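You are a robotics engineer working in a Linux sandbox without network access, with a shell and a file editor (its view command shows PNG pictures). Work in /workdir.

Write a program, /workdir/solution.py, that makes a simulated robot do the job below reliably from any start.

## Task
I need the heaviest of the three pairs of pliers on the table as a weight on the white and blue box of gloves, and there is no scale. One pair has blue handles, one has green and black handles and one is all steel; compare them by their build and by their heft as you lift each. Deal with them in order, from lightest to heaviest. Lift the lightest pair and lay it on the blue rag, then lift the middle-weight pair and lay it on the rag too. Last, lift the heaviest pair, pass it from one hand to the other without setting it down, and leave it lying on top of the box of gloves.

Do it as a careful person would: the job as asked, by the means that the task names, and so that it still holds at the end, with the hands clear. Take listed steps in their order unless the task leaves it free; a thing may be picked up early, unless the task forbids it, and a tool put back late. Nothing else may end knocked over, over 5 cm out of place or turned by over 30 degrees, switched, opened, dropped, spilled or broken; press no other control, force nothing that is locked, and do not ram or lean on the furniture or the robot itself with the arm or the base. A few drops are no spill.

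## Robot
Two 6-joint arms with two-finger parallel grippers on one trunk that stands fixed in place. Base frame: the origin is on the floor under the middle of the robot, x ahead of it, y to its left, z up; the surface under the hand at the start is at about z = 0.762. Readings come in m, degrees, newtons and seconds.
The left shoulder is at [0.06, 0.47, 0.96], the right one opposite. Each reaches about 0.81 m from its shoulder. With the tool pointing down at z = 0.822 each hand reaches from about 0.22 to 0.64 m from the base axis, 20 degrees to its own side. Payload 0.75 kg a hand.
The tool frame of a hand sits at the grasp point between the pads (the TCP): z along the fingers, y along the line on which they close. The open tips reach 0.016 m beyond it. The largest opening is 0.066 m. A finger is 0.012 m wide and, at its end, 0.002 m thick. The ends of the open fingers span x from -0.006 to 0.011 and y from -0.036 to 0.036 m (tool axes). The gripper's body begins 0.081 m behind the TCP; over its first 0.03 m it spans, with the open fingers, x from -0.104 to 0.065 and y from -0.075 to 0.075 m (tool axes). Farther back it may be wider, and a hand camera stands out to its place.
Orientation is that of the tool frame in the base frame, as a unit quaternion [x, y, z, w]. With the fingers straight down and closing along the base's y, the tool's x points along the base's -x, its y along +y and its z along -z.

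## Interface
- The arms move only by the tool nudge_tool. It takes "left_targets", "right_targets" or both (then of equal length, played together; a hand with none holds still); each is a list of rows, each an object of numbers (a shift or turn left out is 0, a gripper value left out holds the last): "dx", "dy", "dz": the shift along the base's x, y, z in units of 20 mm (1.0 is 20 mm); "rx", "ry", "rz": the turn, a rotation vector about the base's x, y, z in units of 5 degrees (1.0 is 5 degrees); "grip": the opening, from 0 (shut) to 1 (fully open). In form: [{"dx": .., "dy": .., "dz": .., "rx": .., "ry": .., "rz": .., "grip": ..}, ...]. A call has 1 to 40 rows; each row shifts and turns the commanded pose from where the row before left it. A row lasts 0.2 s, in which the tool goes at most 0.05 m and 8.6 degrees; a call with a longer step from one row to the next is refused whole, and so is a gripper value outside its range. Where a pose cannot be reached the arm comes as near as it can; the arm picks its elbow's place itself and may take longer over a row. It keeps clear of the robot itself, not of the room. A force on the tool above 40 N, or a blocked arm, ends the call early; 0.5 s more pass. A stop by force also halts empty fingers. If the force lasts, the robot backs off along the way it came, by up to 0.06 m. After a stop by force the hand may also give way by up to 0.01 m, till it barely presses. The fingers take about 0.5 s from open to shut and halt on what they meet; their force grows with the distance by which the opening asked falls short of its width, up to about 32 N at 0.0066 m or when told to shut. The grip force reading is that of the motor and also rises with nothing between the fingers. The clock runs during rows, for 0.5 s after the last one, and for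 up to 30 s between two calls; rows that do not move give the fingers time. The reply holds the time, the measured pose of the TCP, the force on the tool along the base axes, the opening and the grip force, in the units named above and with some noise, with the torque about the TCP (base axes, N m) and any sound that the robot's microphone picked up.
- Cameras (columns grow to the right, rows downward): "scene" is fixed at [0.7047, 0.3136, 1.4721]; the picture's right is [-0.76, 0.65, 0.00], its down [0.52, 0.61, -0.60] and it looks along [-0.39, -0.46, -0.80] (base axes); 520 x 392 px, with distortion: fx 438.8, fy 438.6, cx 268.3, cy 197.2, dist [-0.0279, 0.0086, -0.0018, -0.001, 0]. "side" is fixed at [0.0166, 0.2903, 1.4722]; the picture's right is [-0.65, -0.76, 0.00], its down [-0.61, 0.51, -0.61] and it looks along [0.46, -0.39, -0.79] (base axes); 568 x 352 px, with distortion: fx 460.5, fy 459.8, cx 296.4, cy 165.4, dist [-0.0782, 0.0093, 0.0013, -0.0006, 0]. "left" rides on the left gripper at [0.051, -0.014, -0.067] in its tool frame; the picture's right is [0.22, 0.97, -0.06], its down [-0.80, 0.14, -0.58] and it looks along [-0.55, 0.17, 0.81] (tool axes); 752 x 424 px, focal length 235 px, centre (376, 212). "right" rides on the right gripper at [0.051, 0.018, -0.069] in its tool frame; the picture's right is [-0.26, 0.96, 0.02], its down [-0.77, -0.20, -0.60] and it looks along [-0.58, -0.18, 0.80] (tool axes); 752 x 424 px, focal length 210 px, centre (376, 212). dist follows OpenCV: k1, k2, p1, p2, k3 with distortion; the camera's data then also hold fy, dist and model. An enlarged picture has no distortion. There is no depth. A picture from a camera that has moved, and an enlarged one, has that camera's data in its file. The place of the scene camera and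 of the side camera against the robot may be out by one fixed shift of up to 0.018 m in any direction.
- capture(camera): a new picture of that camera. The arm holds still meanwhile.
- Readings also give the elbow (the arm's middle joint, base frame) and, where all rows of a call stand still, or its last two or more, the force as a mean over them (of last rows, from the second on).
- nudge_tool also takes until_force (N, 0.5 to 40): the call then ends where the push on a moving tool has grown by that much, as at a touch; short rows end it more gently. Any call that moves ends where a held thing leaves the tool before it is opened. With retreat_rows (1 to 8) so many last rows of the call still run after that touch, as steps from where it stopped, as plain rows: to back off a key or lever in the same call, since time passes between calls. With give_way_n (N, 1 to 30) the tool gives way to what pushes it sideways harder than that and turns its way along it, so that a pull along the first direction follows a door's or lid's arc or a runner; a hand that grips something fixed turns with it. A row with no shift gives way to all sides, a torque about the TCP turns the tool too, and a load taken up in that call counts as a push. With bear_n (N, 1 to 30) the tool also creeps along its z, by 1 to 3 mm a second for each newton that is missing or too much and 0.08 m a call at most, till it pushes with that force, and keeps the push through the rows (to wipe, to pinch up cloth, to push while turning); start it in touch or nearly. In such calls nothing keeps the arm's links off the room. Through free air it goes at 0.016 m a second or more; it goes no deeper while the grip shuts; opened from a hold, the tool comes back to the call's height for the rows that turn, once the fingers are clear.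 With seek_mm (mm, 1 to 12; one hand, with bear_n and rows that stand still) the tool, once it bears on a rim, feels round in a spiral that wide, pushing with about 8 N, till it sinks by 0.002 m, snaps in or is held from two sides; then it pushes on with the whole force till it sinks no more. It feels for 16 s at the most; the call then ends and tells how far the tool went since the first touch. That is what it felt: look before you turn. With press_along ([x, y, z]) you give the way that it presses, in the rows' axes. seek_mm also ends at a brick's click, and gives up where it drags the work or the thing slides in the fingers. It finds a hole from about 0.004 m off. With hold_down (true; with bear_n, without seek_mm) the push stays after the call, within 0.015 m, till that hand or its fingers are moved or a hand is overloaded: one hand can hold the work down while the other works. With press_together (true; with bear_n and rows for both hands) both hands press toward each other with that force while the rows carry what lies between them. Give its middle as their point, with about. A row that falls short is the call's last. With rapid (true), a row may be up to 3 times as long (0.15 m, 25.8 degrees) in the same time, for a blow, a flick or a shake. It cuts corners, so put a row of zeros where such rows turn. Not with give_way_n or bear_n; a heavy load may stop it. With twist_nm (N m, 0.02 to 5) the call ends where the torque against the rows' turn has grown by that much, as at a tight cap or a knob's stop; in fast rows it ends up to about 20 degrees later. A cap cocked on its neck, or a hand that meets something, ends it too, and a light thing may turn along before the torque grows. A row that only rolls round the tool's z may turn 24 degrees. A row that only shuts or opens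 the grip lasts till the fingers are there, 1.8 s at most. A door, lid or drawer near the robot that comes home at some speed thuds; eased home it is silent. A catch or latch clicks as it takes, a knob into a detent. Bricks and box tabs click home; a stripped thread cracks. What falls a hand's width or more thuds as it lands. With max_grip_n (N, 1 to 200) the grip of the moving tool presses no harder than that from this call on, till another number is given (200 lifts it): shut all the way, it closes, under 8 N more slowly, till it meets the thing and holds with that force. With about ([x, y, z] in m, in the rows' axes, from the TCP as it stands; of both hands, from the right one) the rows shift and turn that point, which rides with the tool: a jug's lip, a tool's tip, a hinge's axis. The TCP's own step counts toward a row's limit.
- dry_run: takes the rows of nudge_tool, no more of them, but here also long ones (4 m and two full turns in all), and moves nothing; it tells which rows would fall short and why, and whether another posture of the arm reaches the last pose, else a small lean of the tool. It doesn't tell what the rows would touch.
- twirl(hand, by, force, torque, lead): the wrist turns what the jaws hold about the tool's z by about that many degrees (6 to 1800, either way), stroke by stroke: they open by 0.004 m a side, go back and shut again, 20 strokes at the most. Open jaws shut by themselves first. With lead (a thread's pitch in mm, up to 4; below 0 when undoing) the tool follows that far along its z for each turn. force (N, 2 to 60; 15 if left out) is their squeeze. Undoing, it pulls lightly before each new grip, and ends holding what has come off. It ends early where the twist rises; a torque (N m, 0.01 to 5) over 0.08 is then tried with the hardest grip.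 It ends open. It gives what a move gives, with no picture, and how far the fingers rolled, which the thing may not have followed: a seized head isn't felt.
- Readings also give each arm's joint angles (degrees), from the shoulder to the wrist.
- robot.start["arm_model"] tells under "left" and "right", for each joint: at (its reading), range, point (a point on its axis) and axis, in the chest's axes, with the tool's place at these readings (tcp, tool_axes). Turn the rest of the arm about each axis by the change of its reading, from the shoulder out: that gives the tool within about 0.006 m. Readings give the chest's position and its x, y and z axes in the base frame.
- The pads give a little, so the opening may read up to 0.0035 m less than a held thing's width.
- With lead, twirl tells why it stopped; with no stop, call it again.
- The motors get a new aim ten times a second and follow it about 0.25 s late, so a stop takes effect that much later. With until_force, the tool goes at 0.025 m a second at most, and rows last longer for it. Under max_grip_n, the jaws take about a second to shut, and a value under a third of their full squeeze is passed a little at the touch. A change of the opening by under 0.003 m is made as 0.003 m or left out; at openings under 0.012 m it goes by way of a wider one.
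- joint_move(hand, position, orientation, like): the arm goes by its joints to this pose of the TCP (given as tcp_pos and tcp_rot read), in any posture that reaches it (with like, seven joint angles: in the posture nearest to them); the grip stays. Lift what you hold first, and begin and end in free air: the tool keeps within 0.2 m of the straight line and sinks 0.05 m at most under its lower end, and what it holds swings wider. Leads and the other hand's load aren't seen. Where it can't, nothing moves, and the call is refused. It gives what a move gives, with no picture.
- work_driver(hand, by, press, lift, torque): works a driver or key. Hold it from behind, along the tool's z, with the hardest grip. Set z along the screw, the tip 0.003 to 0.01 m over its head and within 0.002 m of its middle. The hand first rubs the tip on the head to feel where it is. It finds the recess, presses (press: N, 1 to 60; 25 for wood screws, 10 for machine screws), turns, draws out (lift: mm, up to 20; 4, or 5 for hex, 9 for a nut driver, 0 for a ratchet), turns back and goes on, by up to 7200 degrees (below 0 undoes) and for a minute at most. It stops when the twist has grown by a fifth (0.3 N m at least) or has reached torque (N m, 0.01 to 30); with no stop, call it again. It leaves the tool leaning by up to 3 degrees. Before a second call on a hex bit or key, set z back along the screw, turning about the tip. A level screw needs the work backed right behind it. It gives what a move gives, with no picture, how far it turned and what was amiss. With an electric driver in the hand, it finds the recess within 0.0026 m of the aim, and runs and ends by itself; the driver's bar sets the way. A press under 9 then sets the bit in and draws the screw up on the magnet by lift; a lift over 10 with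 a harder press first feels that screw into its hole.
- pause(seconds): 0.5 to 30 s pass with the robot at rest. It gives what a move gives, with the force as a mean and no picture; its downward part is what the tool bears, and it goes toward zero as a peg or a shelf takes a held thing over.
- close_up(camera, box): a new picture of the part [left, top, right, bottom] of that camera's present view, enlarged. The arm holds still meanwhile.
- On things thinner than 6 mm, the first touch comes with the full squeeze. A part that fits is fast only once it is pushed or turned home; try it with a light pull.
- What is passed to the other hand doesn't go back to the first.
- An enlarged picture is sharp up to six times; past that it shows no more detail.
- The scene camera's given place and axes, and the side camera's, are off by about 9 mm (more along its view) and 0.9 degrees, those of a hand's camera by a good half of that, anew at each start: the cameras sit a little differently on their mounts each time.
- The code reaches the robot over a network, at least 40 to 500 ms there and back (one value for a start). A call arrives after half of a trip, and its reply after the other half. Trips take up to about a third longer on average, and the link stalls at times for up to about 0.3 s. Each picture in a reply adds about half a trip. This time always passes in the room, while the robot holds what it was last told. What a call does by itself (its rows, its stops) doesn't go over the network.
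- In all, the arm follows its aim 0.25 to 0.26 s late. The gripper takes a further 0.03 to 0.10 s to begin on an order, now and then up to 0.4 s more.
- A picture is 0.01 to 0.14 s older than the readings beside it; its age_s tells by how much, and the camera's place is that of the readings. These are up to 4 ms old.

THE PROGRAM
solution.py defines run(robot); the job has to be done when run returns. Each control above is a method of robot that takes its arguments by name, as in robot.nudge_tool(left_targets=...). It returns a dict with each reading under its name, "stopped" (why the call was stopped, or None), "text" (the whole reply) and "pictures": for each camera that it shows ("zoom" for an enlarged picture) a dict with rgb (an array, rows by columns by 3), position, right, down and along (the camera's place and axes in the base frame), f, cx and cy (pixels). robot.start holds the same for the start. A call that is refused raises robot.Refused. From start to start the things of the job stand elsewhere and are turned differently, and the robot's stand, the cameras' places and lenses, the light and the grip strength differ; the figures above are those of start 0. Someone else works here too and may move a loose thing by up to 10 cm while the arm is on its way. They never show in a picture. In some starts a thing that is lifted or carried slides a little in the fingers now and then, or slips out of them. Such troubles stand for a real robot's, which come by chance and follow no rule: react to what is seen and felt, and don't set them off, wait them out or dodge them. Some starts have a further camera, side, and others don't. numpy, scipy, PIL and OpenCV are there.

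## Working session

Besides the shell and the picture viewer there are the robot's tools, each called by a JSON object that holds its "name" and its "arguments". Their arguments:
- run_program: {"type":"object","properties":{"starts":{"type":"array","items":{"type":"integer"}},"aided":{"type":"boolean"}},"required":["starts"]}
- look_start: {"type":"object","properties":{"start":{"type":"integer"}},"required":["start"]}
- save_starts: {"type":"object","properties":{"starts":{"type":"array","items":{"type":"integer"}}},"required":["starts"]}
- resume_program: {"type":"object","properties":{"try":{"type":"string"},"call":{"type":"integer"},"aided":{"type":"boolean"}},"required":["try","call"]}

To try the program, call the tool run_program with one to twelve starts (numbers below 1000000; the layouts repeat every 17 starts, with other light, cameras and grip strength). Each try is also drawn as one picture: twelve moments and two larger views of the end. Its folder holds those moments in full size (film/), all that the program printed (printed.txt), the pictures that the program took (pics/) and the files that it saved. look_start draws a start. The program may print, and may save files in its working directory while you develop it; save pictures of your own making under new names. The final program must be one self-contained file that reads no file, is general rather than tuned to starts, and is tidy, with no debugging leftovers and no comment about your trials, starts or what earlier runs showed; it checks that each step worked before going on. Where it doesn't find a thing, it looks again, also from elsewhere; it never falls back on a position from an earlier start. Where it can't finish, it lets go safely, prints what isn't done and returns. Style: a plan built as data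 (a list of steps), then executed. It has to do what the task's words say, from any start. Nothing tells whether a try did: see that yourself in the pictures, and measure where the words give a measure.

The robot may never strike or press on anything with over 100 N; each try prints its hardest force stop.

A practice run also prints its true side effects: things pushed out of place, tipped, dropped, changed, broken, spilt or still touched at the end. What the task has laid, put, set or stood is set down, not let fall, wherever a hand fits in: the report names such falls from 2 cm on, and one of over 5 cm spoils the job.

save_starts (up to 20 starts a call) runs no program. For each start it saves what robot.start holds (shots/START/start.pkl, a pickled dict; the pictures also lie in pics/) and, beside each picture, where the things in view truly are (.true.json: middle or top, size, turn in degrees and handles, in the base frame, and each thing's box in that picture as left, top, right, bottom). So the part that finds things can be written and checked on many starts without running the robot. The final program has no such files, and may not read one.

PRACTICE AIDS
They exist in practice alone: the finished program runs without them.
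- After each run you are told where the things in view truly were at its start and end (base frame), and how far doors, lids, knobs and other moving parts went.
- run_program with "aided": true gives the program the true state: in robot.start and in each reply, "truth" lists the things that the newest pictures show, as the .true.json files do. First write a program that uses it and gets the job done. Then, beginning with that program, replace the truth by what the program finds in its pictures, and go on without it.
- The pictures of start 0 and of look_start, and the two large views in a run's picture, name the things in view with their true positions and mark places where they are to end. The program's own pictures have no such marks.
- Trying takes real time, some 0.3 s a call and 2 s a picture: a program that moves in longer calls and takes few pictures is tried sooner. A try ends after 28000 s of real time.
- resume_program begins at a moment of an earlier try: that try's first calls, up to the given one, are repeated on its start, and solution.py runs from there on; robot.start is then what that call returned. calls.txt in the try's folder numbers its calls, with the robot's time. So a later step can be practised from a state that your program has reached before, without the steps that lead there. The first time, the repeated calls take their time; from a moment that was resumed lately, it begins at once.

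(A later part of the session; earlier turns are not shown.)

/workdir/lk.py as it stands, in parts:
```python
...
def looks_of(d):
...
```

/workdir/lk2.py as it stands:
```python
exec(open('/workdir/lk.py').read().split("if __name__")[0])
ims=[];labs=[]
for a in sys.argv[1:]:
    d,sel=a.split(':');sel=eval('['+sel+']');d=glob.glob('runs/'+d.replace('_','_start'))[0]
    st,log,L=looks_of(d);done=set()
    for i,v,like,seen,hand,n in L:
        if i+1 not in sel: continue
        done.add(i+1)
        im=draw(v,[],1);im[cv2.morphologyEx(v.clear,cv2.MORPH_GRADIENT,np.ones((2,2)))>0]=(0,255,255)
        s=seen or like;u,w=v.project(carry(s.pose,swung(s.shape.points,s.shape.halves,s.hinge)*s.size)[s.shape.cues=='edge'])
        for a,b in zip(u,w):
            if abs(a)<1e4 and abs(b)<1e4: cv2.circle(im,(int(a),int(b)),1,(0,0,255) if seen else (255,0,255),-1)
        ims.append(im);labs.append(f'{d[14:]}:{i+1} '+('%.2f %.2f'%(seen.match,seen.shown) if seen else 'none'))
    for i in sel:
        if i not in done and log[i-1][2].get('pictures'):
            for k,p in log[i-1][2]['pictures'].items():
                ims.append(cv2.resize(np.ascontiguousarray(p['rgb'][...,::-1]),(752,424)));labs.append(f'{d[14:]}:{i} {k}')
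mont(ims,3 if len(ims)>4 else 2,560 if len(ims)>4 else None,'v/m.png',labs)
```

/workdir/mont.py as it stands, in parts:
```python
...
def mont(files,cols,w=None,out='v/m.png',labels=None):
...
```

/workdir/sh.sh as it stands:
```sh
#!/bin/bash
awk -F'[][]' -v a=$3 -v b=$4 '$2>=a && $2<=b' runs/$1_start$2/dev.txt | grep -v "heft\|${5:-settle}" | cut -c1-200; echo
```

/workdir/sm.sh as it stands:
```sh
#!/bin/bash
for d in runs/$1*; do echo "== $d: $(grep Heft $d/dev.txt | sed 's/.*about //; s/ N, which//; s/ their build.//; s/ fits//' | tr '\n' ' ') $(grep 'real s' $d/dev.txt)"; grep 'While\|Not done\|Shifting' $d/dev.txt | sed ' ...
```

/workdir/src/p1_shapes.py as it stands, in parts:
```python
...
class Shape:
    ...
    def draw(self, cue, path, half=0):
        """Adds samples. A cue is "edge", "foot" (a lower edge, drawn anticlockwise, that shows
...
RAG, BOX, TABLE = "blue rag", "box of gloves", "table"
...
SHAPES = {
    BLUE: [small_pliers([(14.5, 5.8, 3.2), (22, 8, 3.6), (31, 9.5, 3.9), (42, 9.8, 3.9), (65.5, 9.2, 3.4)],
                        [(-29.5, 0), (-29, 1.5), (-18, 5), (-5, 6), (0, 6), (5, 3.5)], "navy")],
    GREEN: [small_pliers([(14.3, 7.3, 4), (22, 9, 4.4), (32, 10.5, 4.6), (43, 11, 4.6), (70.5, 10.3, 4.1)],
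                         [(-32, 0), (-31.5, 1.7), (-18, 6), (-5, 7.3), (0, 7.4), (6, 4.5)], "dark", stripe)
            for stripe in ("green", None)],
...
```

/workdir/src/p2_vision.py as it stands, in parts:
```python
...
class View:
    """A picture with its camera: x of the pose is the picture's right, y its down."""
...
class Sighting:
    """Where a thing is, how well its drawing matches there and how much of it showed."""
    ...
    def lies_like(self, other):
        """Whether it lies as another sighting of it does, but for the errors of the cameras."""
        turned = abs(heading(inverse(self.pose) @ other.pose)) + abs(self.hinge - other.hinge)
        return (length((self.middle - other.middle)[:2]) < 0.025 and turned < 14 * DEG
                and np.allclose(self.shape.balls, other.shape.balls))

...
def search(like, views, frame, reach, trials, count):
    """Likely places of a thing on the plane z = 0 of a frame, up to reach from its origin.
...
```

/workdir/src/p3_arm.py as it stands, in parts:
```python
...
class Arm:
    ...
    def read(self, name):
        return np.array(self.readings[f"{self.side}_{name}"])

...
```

```bash
cd /workdir && ./sm.sh 014; grep -n "MISLEAD" runs/014_start70/dev.txt; ./sh.sh 014 70 225 380 'cands' | cut -c1-210 | head -120
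```

```text
== runs/014_start68: 0.1 3.0 3.8  [279] real s 639 cpu 69
[42] lift the lightest pliers: the blue-handled pliers did not show in the expected place.
[87] lay the lightest pliers on the rag: the blue rag did not show in the expected place.
[95] lay the lightest pliers on the rag: the blue rag did not show in the expected place.
[247] lay the heaviest pliers on the box of gloves: the box of gloves did not show in the expected place.
== runs/014_start69: 0.0 1.6 5.2  [297] real s 886 cpu 73
[40] lift the lightest pliers: the blue-handled pliers did not show in the expected place.
[79] lay the lightest pliers on the rag: the blue rag did not show in the expected place.
[88] lay the lightest pliers on the rag: the pliers slipped out of the left hand.
[270] lay the heaviest pliers on the box of gloves: the box of gloves did not show in the expected place.
== runs/014_start70: 1.1 1.1 2.9  [371] real s 867 cpu 84
[40] lift the lightest pliers: the blue-handled pliers did not show in the expected place.
[78] lay the lightest pliers on the rag: the blue rag did not show in the expected place.
[220] lay the heaviest pliers on the box of gloves: the box of gloves did not show in the expected place.
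[248] lay the heaviest pliers on the box of gloves: the all-steel pliers met no support at the expected height.
[266] lay the heaviest pliers on the box of gloves: the right arm stopped in row 2 (right hand): the force on the tool passed its limit at 40 N (the readings are from aft
[284] lay the heaviest pliers on the box of gloves: the right arm stopped in row 2 (right hand): the force on the tool passed its limit at 40 N (the readings are from aft
[293] lay the heaviest pliers on the box of gloves: the box of gloves did not show in the expected place.
[306] lay the heaviest pliers on the box of gloves: the right arm stopped in row 3 (right hand): the force on the tool passed its limit at 40 N (the readings are from aft
[319] lay the heaviest pliers on the box of gloves: the right arm stopped in row 1 (right hand): the force on the tool passed its limit at 40 N (the readings are from aft
[333] lay the heaviest pliers on the box of gloves: the right arm stopped in row 3 (right hand): the force on the tool passed its limit at 40 N (the readings are from aft
[371] Not done: lay the heaviest pliers on the box of gloves; take the hands clear and check the result.
== runs/014_start71: 0.7 1.1 3.9  [267] real s 681 cpu 77
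[44] lift the lightest pliers: the blue-handled pliers did not show in the expected place.
[82] lay the lightest pliers on the rag: the blue rag did not show in the expected place.
[234] lay the heaviest pliers on the box of gloves: the box of gloves did not show in the expected place.
== runs/014_start72: -0.5 1.7 2.8  [285] real s 684 cpu 81
[40] lift the lightest pliers: the blue-handled pliers did not show in the expected place.
[78] lay the lightest pliers on the rag: the blue rag did not show in the expected place.
[86] lay the lightest pliers on the rag: the blue rag did not show in the expected place.
[98] lay the lightest pliers on the rag: the blue rag did not show in the expected place.
[252] lay the heaviest pliers on the box of gloves: the box of gloves did not show in the expected place.
== runs/014_start75: 2.7 2.2 2.6  [265] real s 762 cpu 82
[45] lift the lightest pliers: the blue-handled pliers did not show in the expected place.
[85] lay the lightest pliers on the rag: the blue rag did not show in the expected place.
[228] lay the heaviest pliers on the box of gloves: the box of gloves did not show in the expected place.
[237] lay the heaviest pliers on the box of gloves: the box of gloves did not show in the expected place.
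36:[31]    MISLEAD blue-handled pliers [0.0239 0.0726 0.    ]
37:[31]    MISLEAD green-and-black pliers [0.0328 0.0796 0.    ]
38:[31]    MISLEAD all-steel pliers [-0.0392 -0.0378  0.    ]
75:[71]    MISLEAD blue rag [0.0443 0.0458 0.    ]
199:[209]    MISLEAD box of gloves [ 0.0011 -0.061   0.    ]
[225]    settle right 1 [ 1.6  1.6 -0.4 -0.3  0.2 -0. ]
[226]    look ('all-steel pliers', 1) (array([-1.9,  0.2, -0.9,  6.5,  3. , -1.1]), 'hinge -40 m 0.93 sh 0.39')
[227]    settle right 0 [ 0.6 -0.   1.9  0.2 -0.4 -0.2]
[228]    look ('box of gloves', 0) (array([ 1.3,  3.4, -1.5,  0. ,  0. , -0. ]), 'hinge 0 m 0.95 sh 0.25')
[229]    settle right 1 [-0.6 -0.5 -2.   0.1  0.1 -0.2]
[230]    look ('box of gloves', 0) (array([ 7.4,  3.5, -8.7,  0. ,  0. , -0.1]), 'hinge 0 m 0.82 sh 0.25')
[231]    settle right 1 [ 0.8 -0.2  1.9  0.1 -0.2  0. ]
[232]    look ('box of gloves', 0) (array([ 5.8, -0.3,  1. ,  0. ,  0. , -0. ]), 'hinge 0 m 0.80 sh 0.28')
[232]    note box of gloves [ 0.4523 -0.1788  0.7664] -1 size 0.989 hinge 0 m 0.80 sh 0.28
[232]    error right [-10.4679  20.2142  18.9773]
[235]    settle right 3 [-2.   0.7 -0.2 -0.2  0.2  0.6]
[247]    feel [ 14.2  10.8   9.4   8.2   6.4  -9.3 -12.1 -15.  -17.2 -19.8 -24.5 -27.1 -29.3] [-0.7 -0.1 29.3 -0.1  0.1  0.1] [2.7 2.1 3.3]
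[248] While trying to lay the heaviest pliers on the box of gloves: the all-steel pliers met no support at the expected height.
[252]    settle right 2 [ 0.2  1.2  2.   0.3 -0.3  0.1]
[253]    find blue rag 0.3 [0.3526 0.2164 0.7714]
[253]    find box of gloves 0.65 [ 0.4568 -0.0031  0.831 ]
[254]    find blue rag 0.3 [0.3526 0.2164 0.7714]
[254]    find box of gloves 1.39 [ 0.4634 -0.0954  0.8329]
[254]    note box of gloves [ 0.4634 -0.0954  0.7664] 0 size 1.008 hinge 0 m 1.39 sh 1.00
[255]    look ('all-steel pliers', 1) (array([-2.1,  0.1,  3.1,  3.2, -6.9, -2.2]), 'hinge -40 m 0.95 sh 0.39')
[257]    settle right 1 [-0.2 -1.9 -0.7  0.1  0.2 -0.1]
[258]    look ('all-steel pliers', 1) (array([-2.3, -0. ,  3.5,  3. , -7.7, -2.3]), 'hinge -39 m 0.99 sh 0.39')
[259]    settle right 0 [ 0.6 -0.2  0.7  0.  -0.3 -0.1]
[260]    look ('box of gloves', 0) (array([-5. , 13.9,  2.9,  0. ,  0. , -0.4]), 'hinge 0 m 1.35 sh 0.26')
[261]    settle right 1 [-0.1  2.5 -0.9 -0.  -0.   0.5]
[262]    look ('box of gloves', 0) (array([ 5.1,  1.8, -8.1,  0. ,  0. ,  0.1]), 'hinge 0 m 1.53 sh 0.26')
[262]    note box of gloves [ 0.4634 -0.0954  0.7664] 0 size 1.008 hinge 0 m 1.53 sh 0.26
[262]    error right [-10.6128   4.6032  24.1104]
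[266] While trying to lay the heaviest pliers on the box of gloves: the right arm stopped in row 2 (right hand): the force on the tool passed its limit at 40 N (the readings are from after the stop); 
[270]    settle right 2 [-1.  -1.8  0.9 -0.1 -0.1 -0.1]
[271]    look ('all-steel pliers', 1) (array([-1.4,  0.4,  2.5,  1.1, -1.8, -1. ]), 'hinge -40 m 0.89 sh 0.39')
[273]    settle right 1 [ 0.3 -0.  -5.2 -0.4  0.3 -0.2]
[274]    look ('all-steel pliers', 1) (array([-2.6,  0.4,  4.3,  2.8, -4.5, -1.2]), 'hinge -41 m 0.95 sh 0.39')
[275]    settle right 0 [-0.2  0.7 -3.2  0.   0.1  0.2]
[276]    look ('box of gloves', 0) (array([-1.9,  4.8, -6.7,  0. ,  0. ,  0.9]), 'hinge 0 m 1.67 sh 0.24')
[278]    settle right 2 [-0.  -0.1 -3.9 -0.2  0.2  0.3]
[279]    look ('box of gloves', 0) (array([10.5,  4.8, -6.4,  0. ,  0. , -0.1]), 'hinge 0 m 1.47 sh 0.25')
[282]    settle right 2 [-0.6 -3.2 -9.  -0.5  0.5  0.1]
[283]    look ('box of gloves', 0) (array([13.7,  8.6, -6.3,  0. ,  0. ,  1. ]), 'hinge 0 m 1.46 sh 0.26')
[284] While trying to lay the heaviest pliers on the box of gloves: the right arm stopped in row 2 (right hand): the force on the tool passed its limit at 40 N (the readings are from after the stop); 
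[288]    settle right 2 [-1.1 -1.   0.2  0.   0.1 -0.1]
[289]    look ('all-steel pliers', 1) (array([-1.6,  0.4,  2.5,  1.1, -2.6, -0.9]), 'hinge -39 m 0.90 sh 0.39')
[290]    settle right 0 [ 0.6  1.9 -2.   0.1  0.2  0.4]
[291]    look ('all-steel pliers', 1) (array([-2.3,  0.5,  3.9,  2.3, -4.1, -0.7]), 'hinge -40 m 0.97 sh 0.39')
[292]    settle right 0 [ 1.6 -0.8 -5.  -0.3  0.3 -0.2]
[293]    look ('box of gloves', 0) (array([ 52.7,  27.9, -14.6,   0. ,   0. ,   2.5]), 'hinge 0 m 1.63 sh 0.38')
[293]    note box of gloves [ 0.5162 -0.0676  0.7664] 2 size 1.008 hinge 0 m 1.63 sh 0.38
[293]    error right [-10.6128   4.6032  38.7149]
[293] While trying to lay the heaviest pliers on the box of gloves: the box of gloves did not show in the expected place.
[296]    look ('all-steel pliers', 1) (array([-2.8,  0.8,  1.6,  7. ,  0.4, -0.7]), 'hinge -39 m 0.93 sh 0.41')
[298]    settle right 1 [-0.4 -1.8 -1.5 -0.4 -0.1  0.4]
[299]    look ('all-steel pliers', 1) (array([-2.4,  0.4,  3. ,  1.9, -1.6, -0.9]), 'hinge -40 m 0.99 sh 0.40')
[300]    settle right 0 [-0.9 -0.2 -0.8 -0.1  0.   0. ]
[301]    look ('box of gloves', 0) (array([  1.1, -13.1,  -2.7,   0. ,   0. ,  -0.2]), 'hinge 0 m 1.42 sh 0.45')
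[304]    settle right 2 [ -2.3  -2.9 -12.8  -0.9   0.8   0.1]
[305]    look ('box of gloves', 0) (array([4.1, 5.4, 9.9, 0. , 0. , 0.1]), 'hinge 0 m 1.28 sh 0.42')
[305]    note box of gloves [ 0.5162 -0.0676  0.7664] 2 size 1.008 hinge 0 m 1.28 sh 0.42
[305]    error right [-16.1665  12.0087  31.5021]
[306] While trying to lay the heaviest pliers on the box of gloves: the right arm stopped in row 3 (right hand): the force on the tool passed its limit at 40 N (the readings are from after the stop); 
[310]    settle right 2 [ 0.3  0.4  3.1  0.3 -0.4  0. ]
[311]    look ('all-steel pliers', 1) (array([-2.2,  0.4,  2.3,  1.3, -0.9, -0.6]), 'hinge -40 m 0.99 sh 0.39')
[313]    settle right 1 [-0.5  0.3 -0.1  0.1  0.1 -0. ]
[314]    look ('all-steel pliers', 1) (array([-2.3,  0.4,  2.3,  1.4, -0.7, -0.6]), 'hinge -40 m 1.01 sh 0.40')
[315]    settle right 0 [ 0.6 -1.   0.6 -0.2 -0.   0.1]
[316]    look ('box of gloves', 0) (array([  5. ,   4.1, -11.6,   0. ,   0. ,  -0.1]), 'hinge 0 m 1.24 sh 0.47')
[319] While trying to lay the heaviest pliers on the box of gloves: the right arm stopped in row 1 (right hand): the force on the tool passed its limit at 40 N (the readings are from after the stop); 
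[323]    settle right 2 [-1.6  1.4  2.7  0.6 -0.3  0.2]
[324]    look ('all-steel pliers', 1) (array([-0.8, -0.5, -1.9,  1.7,  0.6,  0.3]), 'hinge -38 m 0.98 sh 0.42')
[325]    settle right 0 [-0.1 -0.2 -2.4 -0.2  0.3  0.2]
[326]    look ('all-steel pliers', 1) (array([-0.9,  0.4,  1.6,  0.1,  1.6, -0.5]), 'hinge -40 m 0.98 sh 0.39')
[327]    settle right 0 [ 0.7 -0.9 -2.4 -0.4  0.2 -0.3]
[328]    look ('box of gloves', 0) (array([ 0.8,  8.9, -5.3,  0. ,  0. , -0.4]), 'hinge 0 m 1.16 sh 0.45')
[331]    settle right 2 [-1.3 -1.4 -8.7 -0.6  0.2  0.1]
[332]    look ('box of gloves', 0) (array([ 5.4, -2.6, -0.5,  0. ,  0. ,  0. ]), 'hinge 0 m 1.21 sh 0.43')
[332]    note box of gloves [ 0.5162 -0.0676  0.7664] 2 size 1.008 hinge 0 m 1.21 sh 0.43
[332]    error right [-22.0726   5.4813  37.3022]
[333] While trying to lay the heaviest pliers on the box of gloves: the right arm stopped in row 3 (right hand): the force on the tool passed its limit at 40 N (the readings are from after the stop); 
[337]    settle right 2 [ 0.4 -0.2  0.8 -0.1 -0.2 -0. ]
[341]    settle right 0 [ 2.7 -1.1 -2.6 -0.3  0.4 -0.2]
[343]    viewpoint left 1.945389336187697
[345]    settle left 0 [-0.4 -0.   0.9  0.  -0.4  0.1]
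[346]    viewpoint right 3.189801059130204
[348]    settle left 0 [ 1.2  0.2 -2.5 -0.2  0.4 -0.2]
[351]    settle right 0 [-0.2  0.4  1.2  0.1 -0.   0.2]
[353]    look ('all-steel pliers', 1) (array([-14.8,  14.6,   3.8,   6.7,   6.3,  20.8]), 'hinge 0 m 0.87 sh 0.61')
[356]    settle right 1 [ 1.2  0.2  0.2  0.4 -0.1 -0.1]
[357]    look ('all-steel pliers', 1) (array([ 27.1, -10.6,   8.8,  22.5,  32.6,   1. ]), 'hinge -17 m 0.95 sh 0.32')
[371]    settle right 0 [-0.4 -0.4  0.8 -0.2 -0.2  0.1]
[371] Not done: lay the heaviest pliers on the box of gloves; take the hands clear and check the result.
[371] real s 867 cpu 84
```

View /workdir/runs/014_start70/film.png

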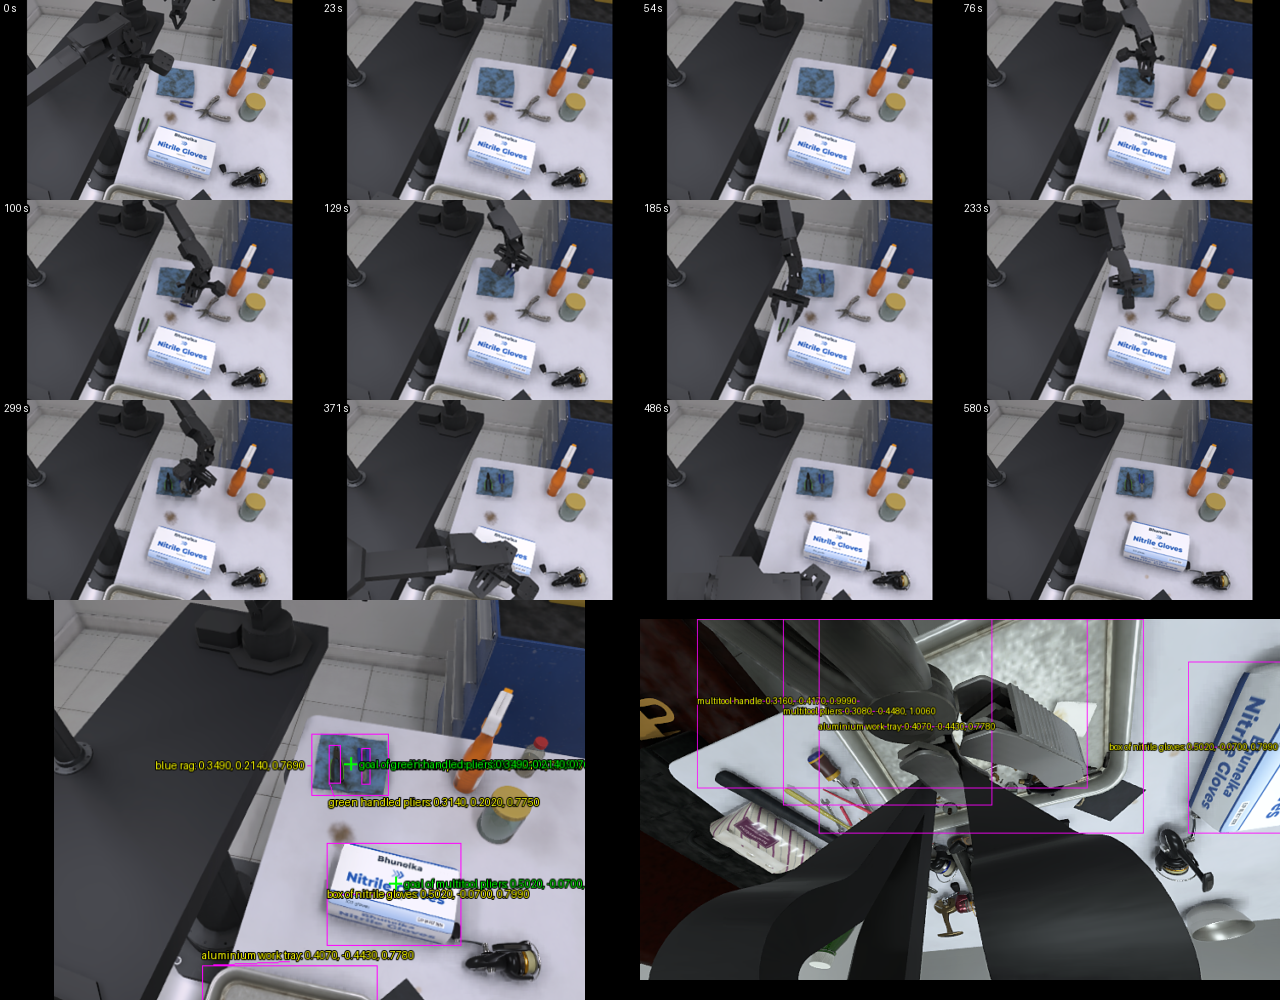

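```bash
cd /workdir && grep calibrated runs/014_start70/dev.txt; ./sh.sh 014 70 185 226 'xxx' | cut -c1-210; python3 lk2.py 014_70:210,216,220,228,232,260,262,283,305
```

```text
[13] calibrated left [ 0.      0.      0.     -1.0354 -0.7277  4.7372] 0.7664182158678943
[23] calibrated right [  4.1135  26.7526 -12.2499   1.5747  -1.6688   0.6639] 0.7664182158678943
[185]    settle left 1 [-4.5  2.2 -1.4  0.1  0.2  0.3]
[189] Heft of the all-steel pliers: about 2.9 N, which fits their build.
[189] Done: lift the heaviest pliers.
[190]    cands [(1.23, 0.62), (1.22, 0.63), (1.18, 0.61), (1.17, 0.63), (0.7, 0.61)]
[190]    look ('all-steel pliers', 0) (array([-0.9, -2.9, -6.2, -0.4, -1. , -3.3]), 'hinge -3 m 1.23 sh 0.62')
[190]    meeting 2.61 (array([0.3773, 0.0455, 1.017 ]), array([-0.0733, -0.9914,  0.1087]), 'at 25,-25 lean 0 cant 0 half -1 spare 20 camx -0.7')
[195]    settle left 1 [ 0.5 -0.3  0.7 -0.  -0.5  0. ]
[196]    cands [(1.09, 0.63), (1.09, 0.64), (0.71, 0.62), (1.09, 0.63), (0.74, 0.61)]
[196]    look ('all-steel pliers', 0) (array([-0.3, -2.8, -8.4,  0.6,  0.8, -2.4]), 'hinge -1 m 1.09 sh 0.63')
[200]    settle right 0 [-0.1 -0.2  0.6  0.1 -0.4  0.1]
[201]    cands [(0.3, 0.95), (0.91, 0.96), (0.91, 0.96), (0.91, 0.96), (0.91, 0.96), (0.91, 0.96), (0.84, 0.96)]
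[201]    look ('all-steel pliers', 1) (array([-14.1, -11.4,  -8.7,  -3.7,  -0.2,  -4.4]), 'hinge 0 m 0.91 sh 0.96')
[202]    settle right 1 [ 1.   0.1 -0.1 -0.3  0.2 -0.1]
[203]    cands [(0.82, 0.96), (0.8, 0.95), (0.82, 0.96), (0.69, 0.96), (0.61, 0.96), (0.61, 0.96), (0.5, 0.98)]
[203]    look ('all-steel pliers', 1) (array([-3. , -1.8, -1. ,  0.6, -1.7,  0.1]), 'hinge 0 m 0.82 sh 0.96')
[205]    settle right 1 [-0.1  0.8  0.5  0.3  0.4  0.2]
[206]    settle right 1 [ 0.2 -0.9  1.2 -0.1 -0.  -0. ]
[207]    clasp 0.0143 0.0132 28.5
[209]    settle left 1 [-0.9  0.4  2.3  0.3 -0.3 -0.3]
[209] Done: pass the heaviest pliers to the other hand.
[209]    MISLEAD box of gloves [ 0.0011 -0.061   0.    ]
[210]    cands [(0.75, 0.62), (0.75, 0.62), (0.77, 0.61), (0.66, 0.61), (0.75, 0.62)]
[210]    look ('all-steel pliers', 1) (array([ 1. , -0.2,  0. ,  0.5, -4.4, -1. ]), 'hinge 0 m 0.77 sh 0.61')
[212]    settle left 0 [-2.1  2.4 -3.6  0.6 -0.   2. ]
[215]    settle right 0 [ 0.9 -1.2 -1.   1.3  0.3 -1.3]
[216]    cands [(0.43, 0.53), (0.95, 0.38), (0.95, 0.38), (0.95, 0.38), (0.82, 0.38)]
[216]    look ('all-steel pliers', 1) (array([  8.3, -19.3,   0.4,  -4.9,  -2.2, -23.9]), 'hinge -42 m 0.95 sh 0.38')
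[217]    settle right 0 [ 0.3 -0.1 -0.6 -0.3 -0.2  0.5]
[218]    cands [(0.84, 0.38), (0.84, 0.38), (0.88, 0.38), (0.76, 0.38), (0.9, 0.38)]
[218]    look ('all-steel pliers', 1) (array([-1.9,  0.2,  0.2,  5. ,  2.2, -0.9]), 'hinge -42 m 0.90 sh 0.38')
[219]    settle right 0 [-0.   0.4 -0.5 -0.4 -0.  -0.1]
[220]    cands [(0.34, 0.18), (0.59, 0.4), (0.72, 0.38), (0.6, 0.39)]
[220]    look ('box of gloves', 0) (array([  2.6, -19.2, -22. ,   0. ,   0. ,  22.2]), 'hinge 0 m 0.72 sh 0.38')
[220]    note box of gloves [ 0.4523 -0.1788  0.7664] -1 size 0.989 hinge 0 m 0.72 sh 0.38
[220]    error right [ 4.1135 26.7526  9.7507]
[220] While trying to lay the heaviest pliers on the box of gloves: the box of gloves did not show in the expected place.
[223]    cands [(0.86, 0.38), (0.86, 0.38), (0.85, 0.37), (0.86, 0.38), (0.9, 0.38)]
[223]    look ('all-steel pliers', 1) (array([-1.9,  0.2,  0.3,  4.7,  1.7, -0.8]), 'hinge -42 m 0.90 sh 0.38')
[225]    settle right 1 [ 1.6  1.6 -0.4 -0.3  0.2 -0. ]
[226]    cands [(0.78, 0.39), (0.93, 0.39), (0.82, 0.39), (0.81, 0.38), (0.72, 0.42)]
[226]    look ('all-steel pliers', 1) (array([-1.9,  0.2, -0.9,  6.5,  3. , -1.1]), 'hinge -40 m 0.93 sh 0.39')
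```

View /workdir/v/m.png

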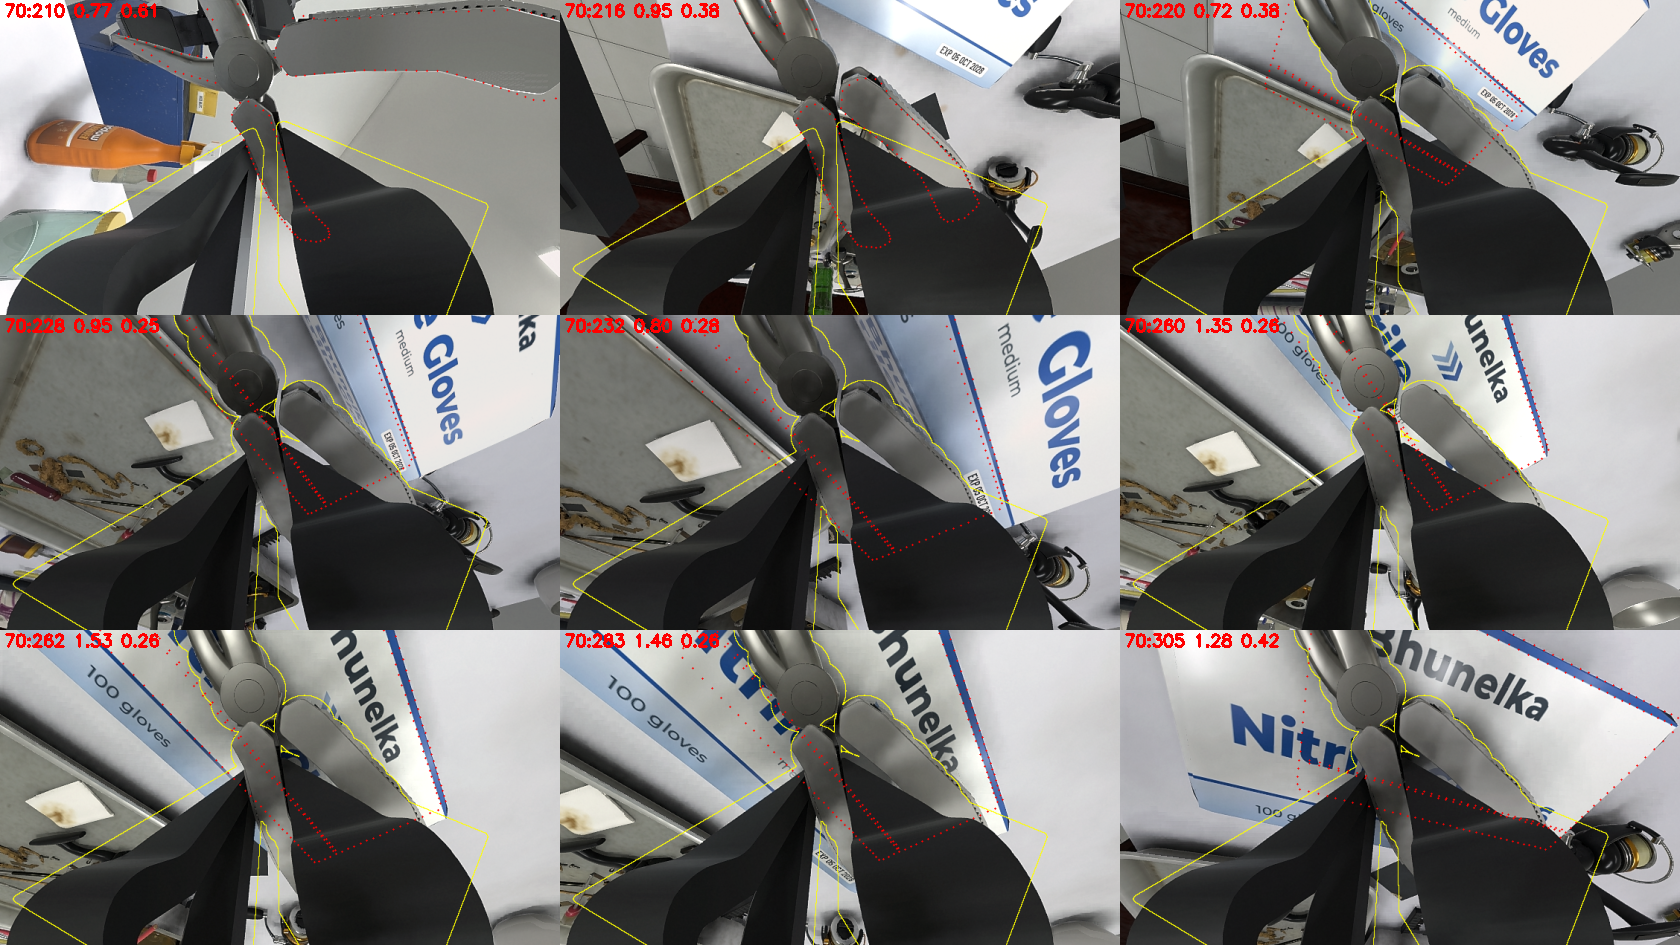

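```bash
cd /workdir && cat > t23.py <<'E'
import glob,re,numpy as np
num=lambda s:np.array([float(x) for x in re.findall(r'-?\d+\.?\d*(?:e-?\d+)?',s)])
rows={'box':[],'rag':[],'pick':[]}
for d in sorted(glob.glob('runs/01[234]*')):
    if d.endswith('014_start70'): continue
    err={};cal={};last=None;true={}
    for l in open(d+'/dev.txt'):
        m=re.search(r'calibrated (\w+) \[(.*?)\]',l)
        if m: err[m[1]]=num(m[2])[:3];cal[m[1]]=err[m[1]];true[m[1]]=err[m[1]][2]
        m=re.search(r"look \('(.*?)'",l)
        if m: what='box' if 'box' in m[1] else 'rag' if 'rag' in m[1] else 'pick'
        m=re.search(r'error (\w+) \[(.*?)\]',l)
        if m: last=(m[1],what,err[m[1]],num(m[2]));err[m[1]]=num(m[2])
        m=re.search(r'feel \[(.*?)\]',l)
        if m and last:
            h=num(m[1])[-1];a=last[0]
            # touch height under: sight, previous error, calibration, previous touch
            rows[last[1]].append((h,h-last[3][2]+last[2][2],h-last[3][2]+cal[a][2],h-last[3][2]+true[a],*(last[3]-last[2]),last[3][2]-cal[a][2]));true[a]=last[3][2]-h;last=None
np.set_printoptions(precision=1,suppress=True,linewidth=200)
for k,r in rows.items():
    r=np.array(r);print(k,len(r),'touch under sight/prev/cal/prevtouch, dxyz, z-cal\n mean',r.mean(0),'\n std ',r.std(0),'\n min ',r.min(0),'\n max ',r.max(0))
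E
python3 t23.py
```

```text
box 28 touch under sight/prev/cal/prevtouch, dxyz, z-cal
 mean [ 2.5 -1.  -2.8 -2.8 -2.9 -1.7  3.6  5.3] 
 std  [2.9 7.1 4.7 4.6 4.4 8.5 6.4 4.6] 
 min  [ -4.3 -14.5 -14.5 -14.5  -9.8 -19.4 -14.1  -2.7] 
 max  [10.  24.1  4.7  4.7  6.3 17.  14.4 14.4]
rag 56 touch under sight/prev/cal/prevtouch, dxyz, z-cal
 mean [-5.2 -3.6 -3.7 -1.2 -0.4  0.9 -1.6 -1.6] 
 std  [3.2 5.4 6.3 3.1 6.5 6.2 5.9 4.9] 
 min  [-16.4  -9.9 -13.6  -7.1 -23.  -15.9 -31.5 -15.5] 
 max  [ 3.1 27.2 13.3  8.8 11.6 19.5 10.1  8.1]
pick 90 touch under sight/prev/cal/prevtouch, dxyz, z-cal
 mean [-2.  -3.  -2.4 -0.1 -0.2  0.9  1.   0.4] 
 std  [2.8 6.6 8.6 5.5 6.6 5.9 6.1 8. ] 
 min  [ -7.4 -19.8 -14.9 -12.9 -14.1 -13.5 -20.1 -23.9] 
 max  [ 6.3 17.4 19.1 17.4 20.2 18.7 17.5 14.1]
```

```bash
cd /workdir && cat > t24.py <<'E'
import glob,pickle,numpy as np,os
for d in sorted(glob.glob('runs/0*')):
    if not os.path.exists(d+'/log.pkl'): continue
    st,log=pickle.load(open(d+'/log.pkl','rb'))
    if not st.get('truth'): continue
    T={t['name']:np.array(t['centre']) for t in st['truth'] if 'centre' in t};out={}
    for i,(n,k,r) in enumerate(log):
        if not isinstance(r,dict): continue
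        for t in r.get('truth') or []:
            if 'centre' not in t: continue
            c=np.array(t['centre']);o=T.setdefault(t['name'],c)
            if np.linalg.norm(c-o)>0.018 and t['name'] not in out: out[t['name']]=(i,np.round(c-o,3).tolist())
    print(d,{k:v for k,v in out.items() if abs(v[1][2])<0.003})
E
python3 t24.py
```

```text
runs/005_start3 {'greasy tissue shred': (0, [0.037, 0.011, -0.002])}Traceback (most recent call last):
  File "/workdir/t24.py", line 7, in <module>
    for i,(n,k,r) in enumerate(log):
          ^^^^^^^
ValueError: too many values to unpack (expected 3)
```

```bash
cd /workdir && sed -i 's/for i,(n,k,r) in enumerate(log):/for i,(n,k,r,*_) in enumerate(log):/; s/if abs(v\[1\]\[2\])<0.003/if abs(v[1][2])<0.003 and "shred" not in k and "strip" not in k/' t24.py && python3 t24.py | cut -c1-260
```

```text
runs/005_start3 {}
runs/007_start5 {}
runs/008_start17 {}
runs/008_start18 {}
runs/008_start19 {}
runs/008_start20 {}
runs/008_start22 {}
runs/008_start23 {}
runs/008_start25 {}
runs/008_start27 {}
runs/008_start28 {}
runs/008_start29 {}
runs/008_start30 {}
runs/008_start32 {}
runs/009_start17 {'multitool handle': (128, [-0.015, 0.013, 0.002])}
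runs/010_start17 {}
runs/010_start18 {}
runs/010_start19 {'blue rag': (77, [0.01, -0.019, 0.0]), 'small blue pliers': (78, [0.018, -0.01, 0.0]), 'small blue pliers handle': (105, [0.016, -0.011, 0.0]), 'multitool pliers': (159, [0.01, -0.029, 0.0]), 'multitool handle': (159, [0.021, -0.001, 0.0])}
runs/010_start27 {}
runs/011_start19 {'cover screw': (255, [0.025, -0.025, 0.0])}
runs/011_start20 {}
runs/011_start21 {'cover screw': (227, [0.04, 0.031, 0.0])}
runs/011_start23 {'cover screw': (255, [-0.031, -0.024, 0.0])}
runs/011_start24 {}
runs/011_start27 {}
runs/012_start34 {}
runs/012_start35 {'cover screw': (229, [0.042, 0.029, 0.0])}
runs/012_start39 {}
runs/012_start42 {'multitool handle': (195, [-0.018, 0.004, 0.001])}
runs/012_start43 {}
runs/012_start45 {'cover screw': (227, [-0.031, -0.024, 0.0])}
runs/012_start46 {'cover screw': (300, [-0.03, -0.025, 0.0])}
runs/012_start47 {}
runs/012_start48 {}
runs/012_start49 {}
runs/012_start50 {}
runs/014_start68 {}
runs/014_start69 {}
runs/014_start70 {'box of nitrile gloves': (279, [0.012, 0.014, -0.001]), 'cover screw': (338, [-0.027, -0.029, 0.0])}
runs/014_start71 {'multitool handle': (190, [-0.022, 0.011, 0.002]), 'cover screw': (263, [-0.031, -0.024, 0.0])}
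runs/014_start72 {}
runs/014_start75 {}
```

```bash
cd /workdir && cat > t25.py <<'E'
import os
os.environ['OMP_NUM_THREADS']='1';os.environ['OPENBLAS_NUM_THREADS']='1'
exec(open('/workdir/lk.py').read().split("if __name__")[0])
cv2.setNumThreads(1);_p=print;print=lambda *a,**k:None
cases=[]
for d in sorted(glob.glob('runs/01[34]*')):
    st,log,L=looks_of(d);prev=None
    for i,v,like,seen,hand,n in L:
        if n in (RAG,BOX) and seen and not d.endswith('014_start70') and seen.lies_like(like):
            kind='hover' if prev is not None and prev[0] is not None else 'close' if prev[1]==n and i-prev[2]<7 else 'after'
            v.maps={};cases.append((d[5:],i+1,kind,n,(v.image*160).clip(0,255).astype('u1'),v.lens,v.pose,np.packbits(v.clear>0),(like.pose,like.size),(seen.pose,seen.size,seen.match,seen.shown)))
        prev=(hand,n,i)
pickle.dump(cases,open('v/sup.pkl','wb'))
for n in (BOX,RAG):
  for k in ('hover','close','after'):
    a=np.array([c[-1][2:] for c in cases if c[2]==k and c[3]==n]);_p(n,k,len(a),'match',np.percentile(a[:,0],[0,10,50,90]),'shown',np.percentile(a[:,1],[0,10,50,90]))
ims=[];labs=[]
for c in [c for c in cases if c[2]=='hover' and c[3]==BOX][:12]:
    v=View.__new__(View);v.image=c[4]/np.float32(160);v.lens,v.pose=c[5:7]
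    ims.append(draw(v,[Sighting(SHAPES[BOX][0],*c[-1][:2])],2));labs.append('%s %.2f %.2f'%(c[0],*c[-1][2:]))
mont(ims,3,560,'v/m.png',labs)
E
python3 t25.py
```

```text
box of gloves hover 17 match [0.98 1.06 1.3  1.4 ] shown [0.17 0.29 0.35 0.43]
box of gloves close 16 match [1.07 1.2  1.3  1.4 ] shown [0.24 0.28 0.34 0.38]
box of gloves after 16 match [0.88 0.92 0.98 1.13] shown [0.66 0.68 0.75 0.84]
blue rag hover 36 match [0.81 0.98 1.08 1.14] shown [0.28 0.31 0.45 0.61]
blue rag close 36 match [0.91 0.94 1.1  1.15] shown [0.22 0.3  0.38 0.49]
blue rag after 34 match [0.88 0.92 1.   1.08] shown [0.46 0.52 0.6  0.73]
```

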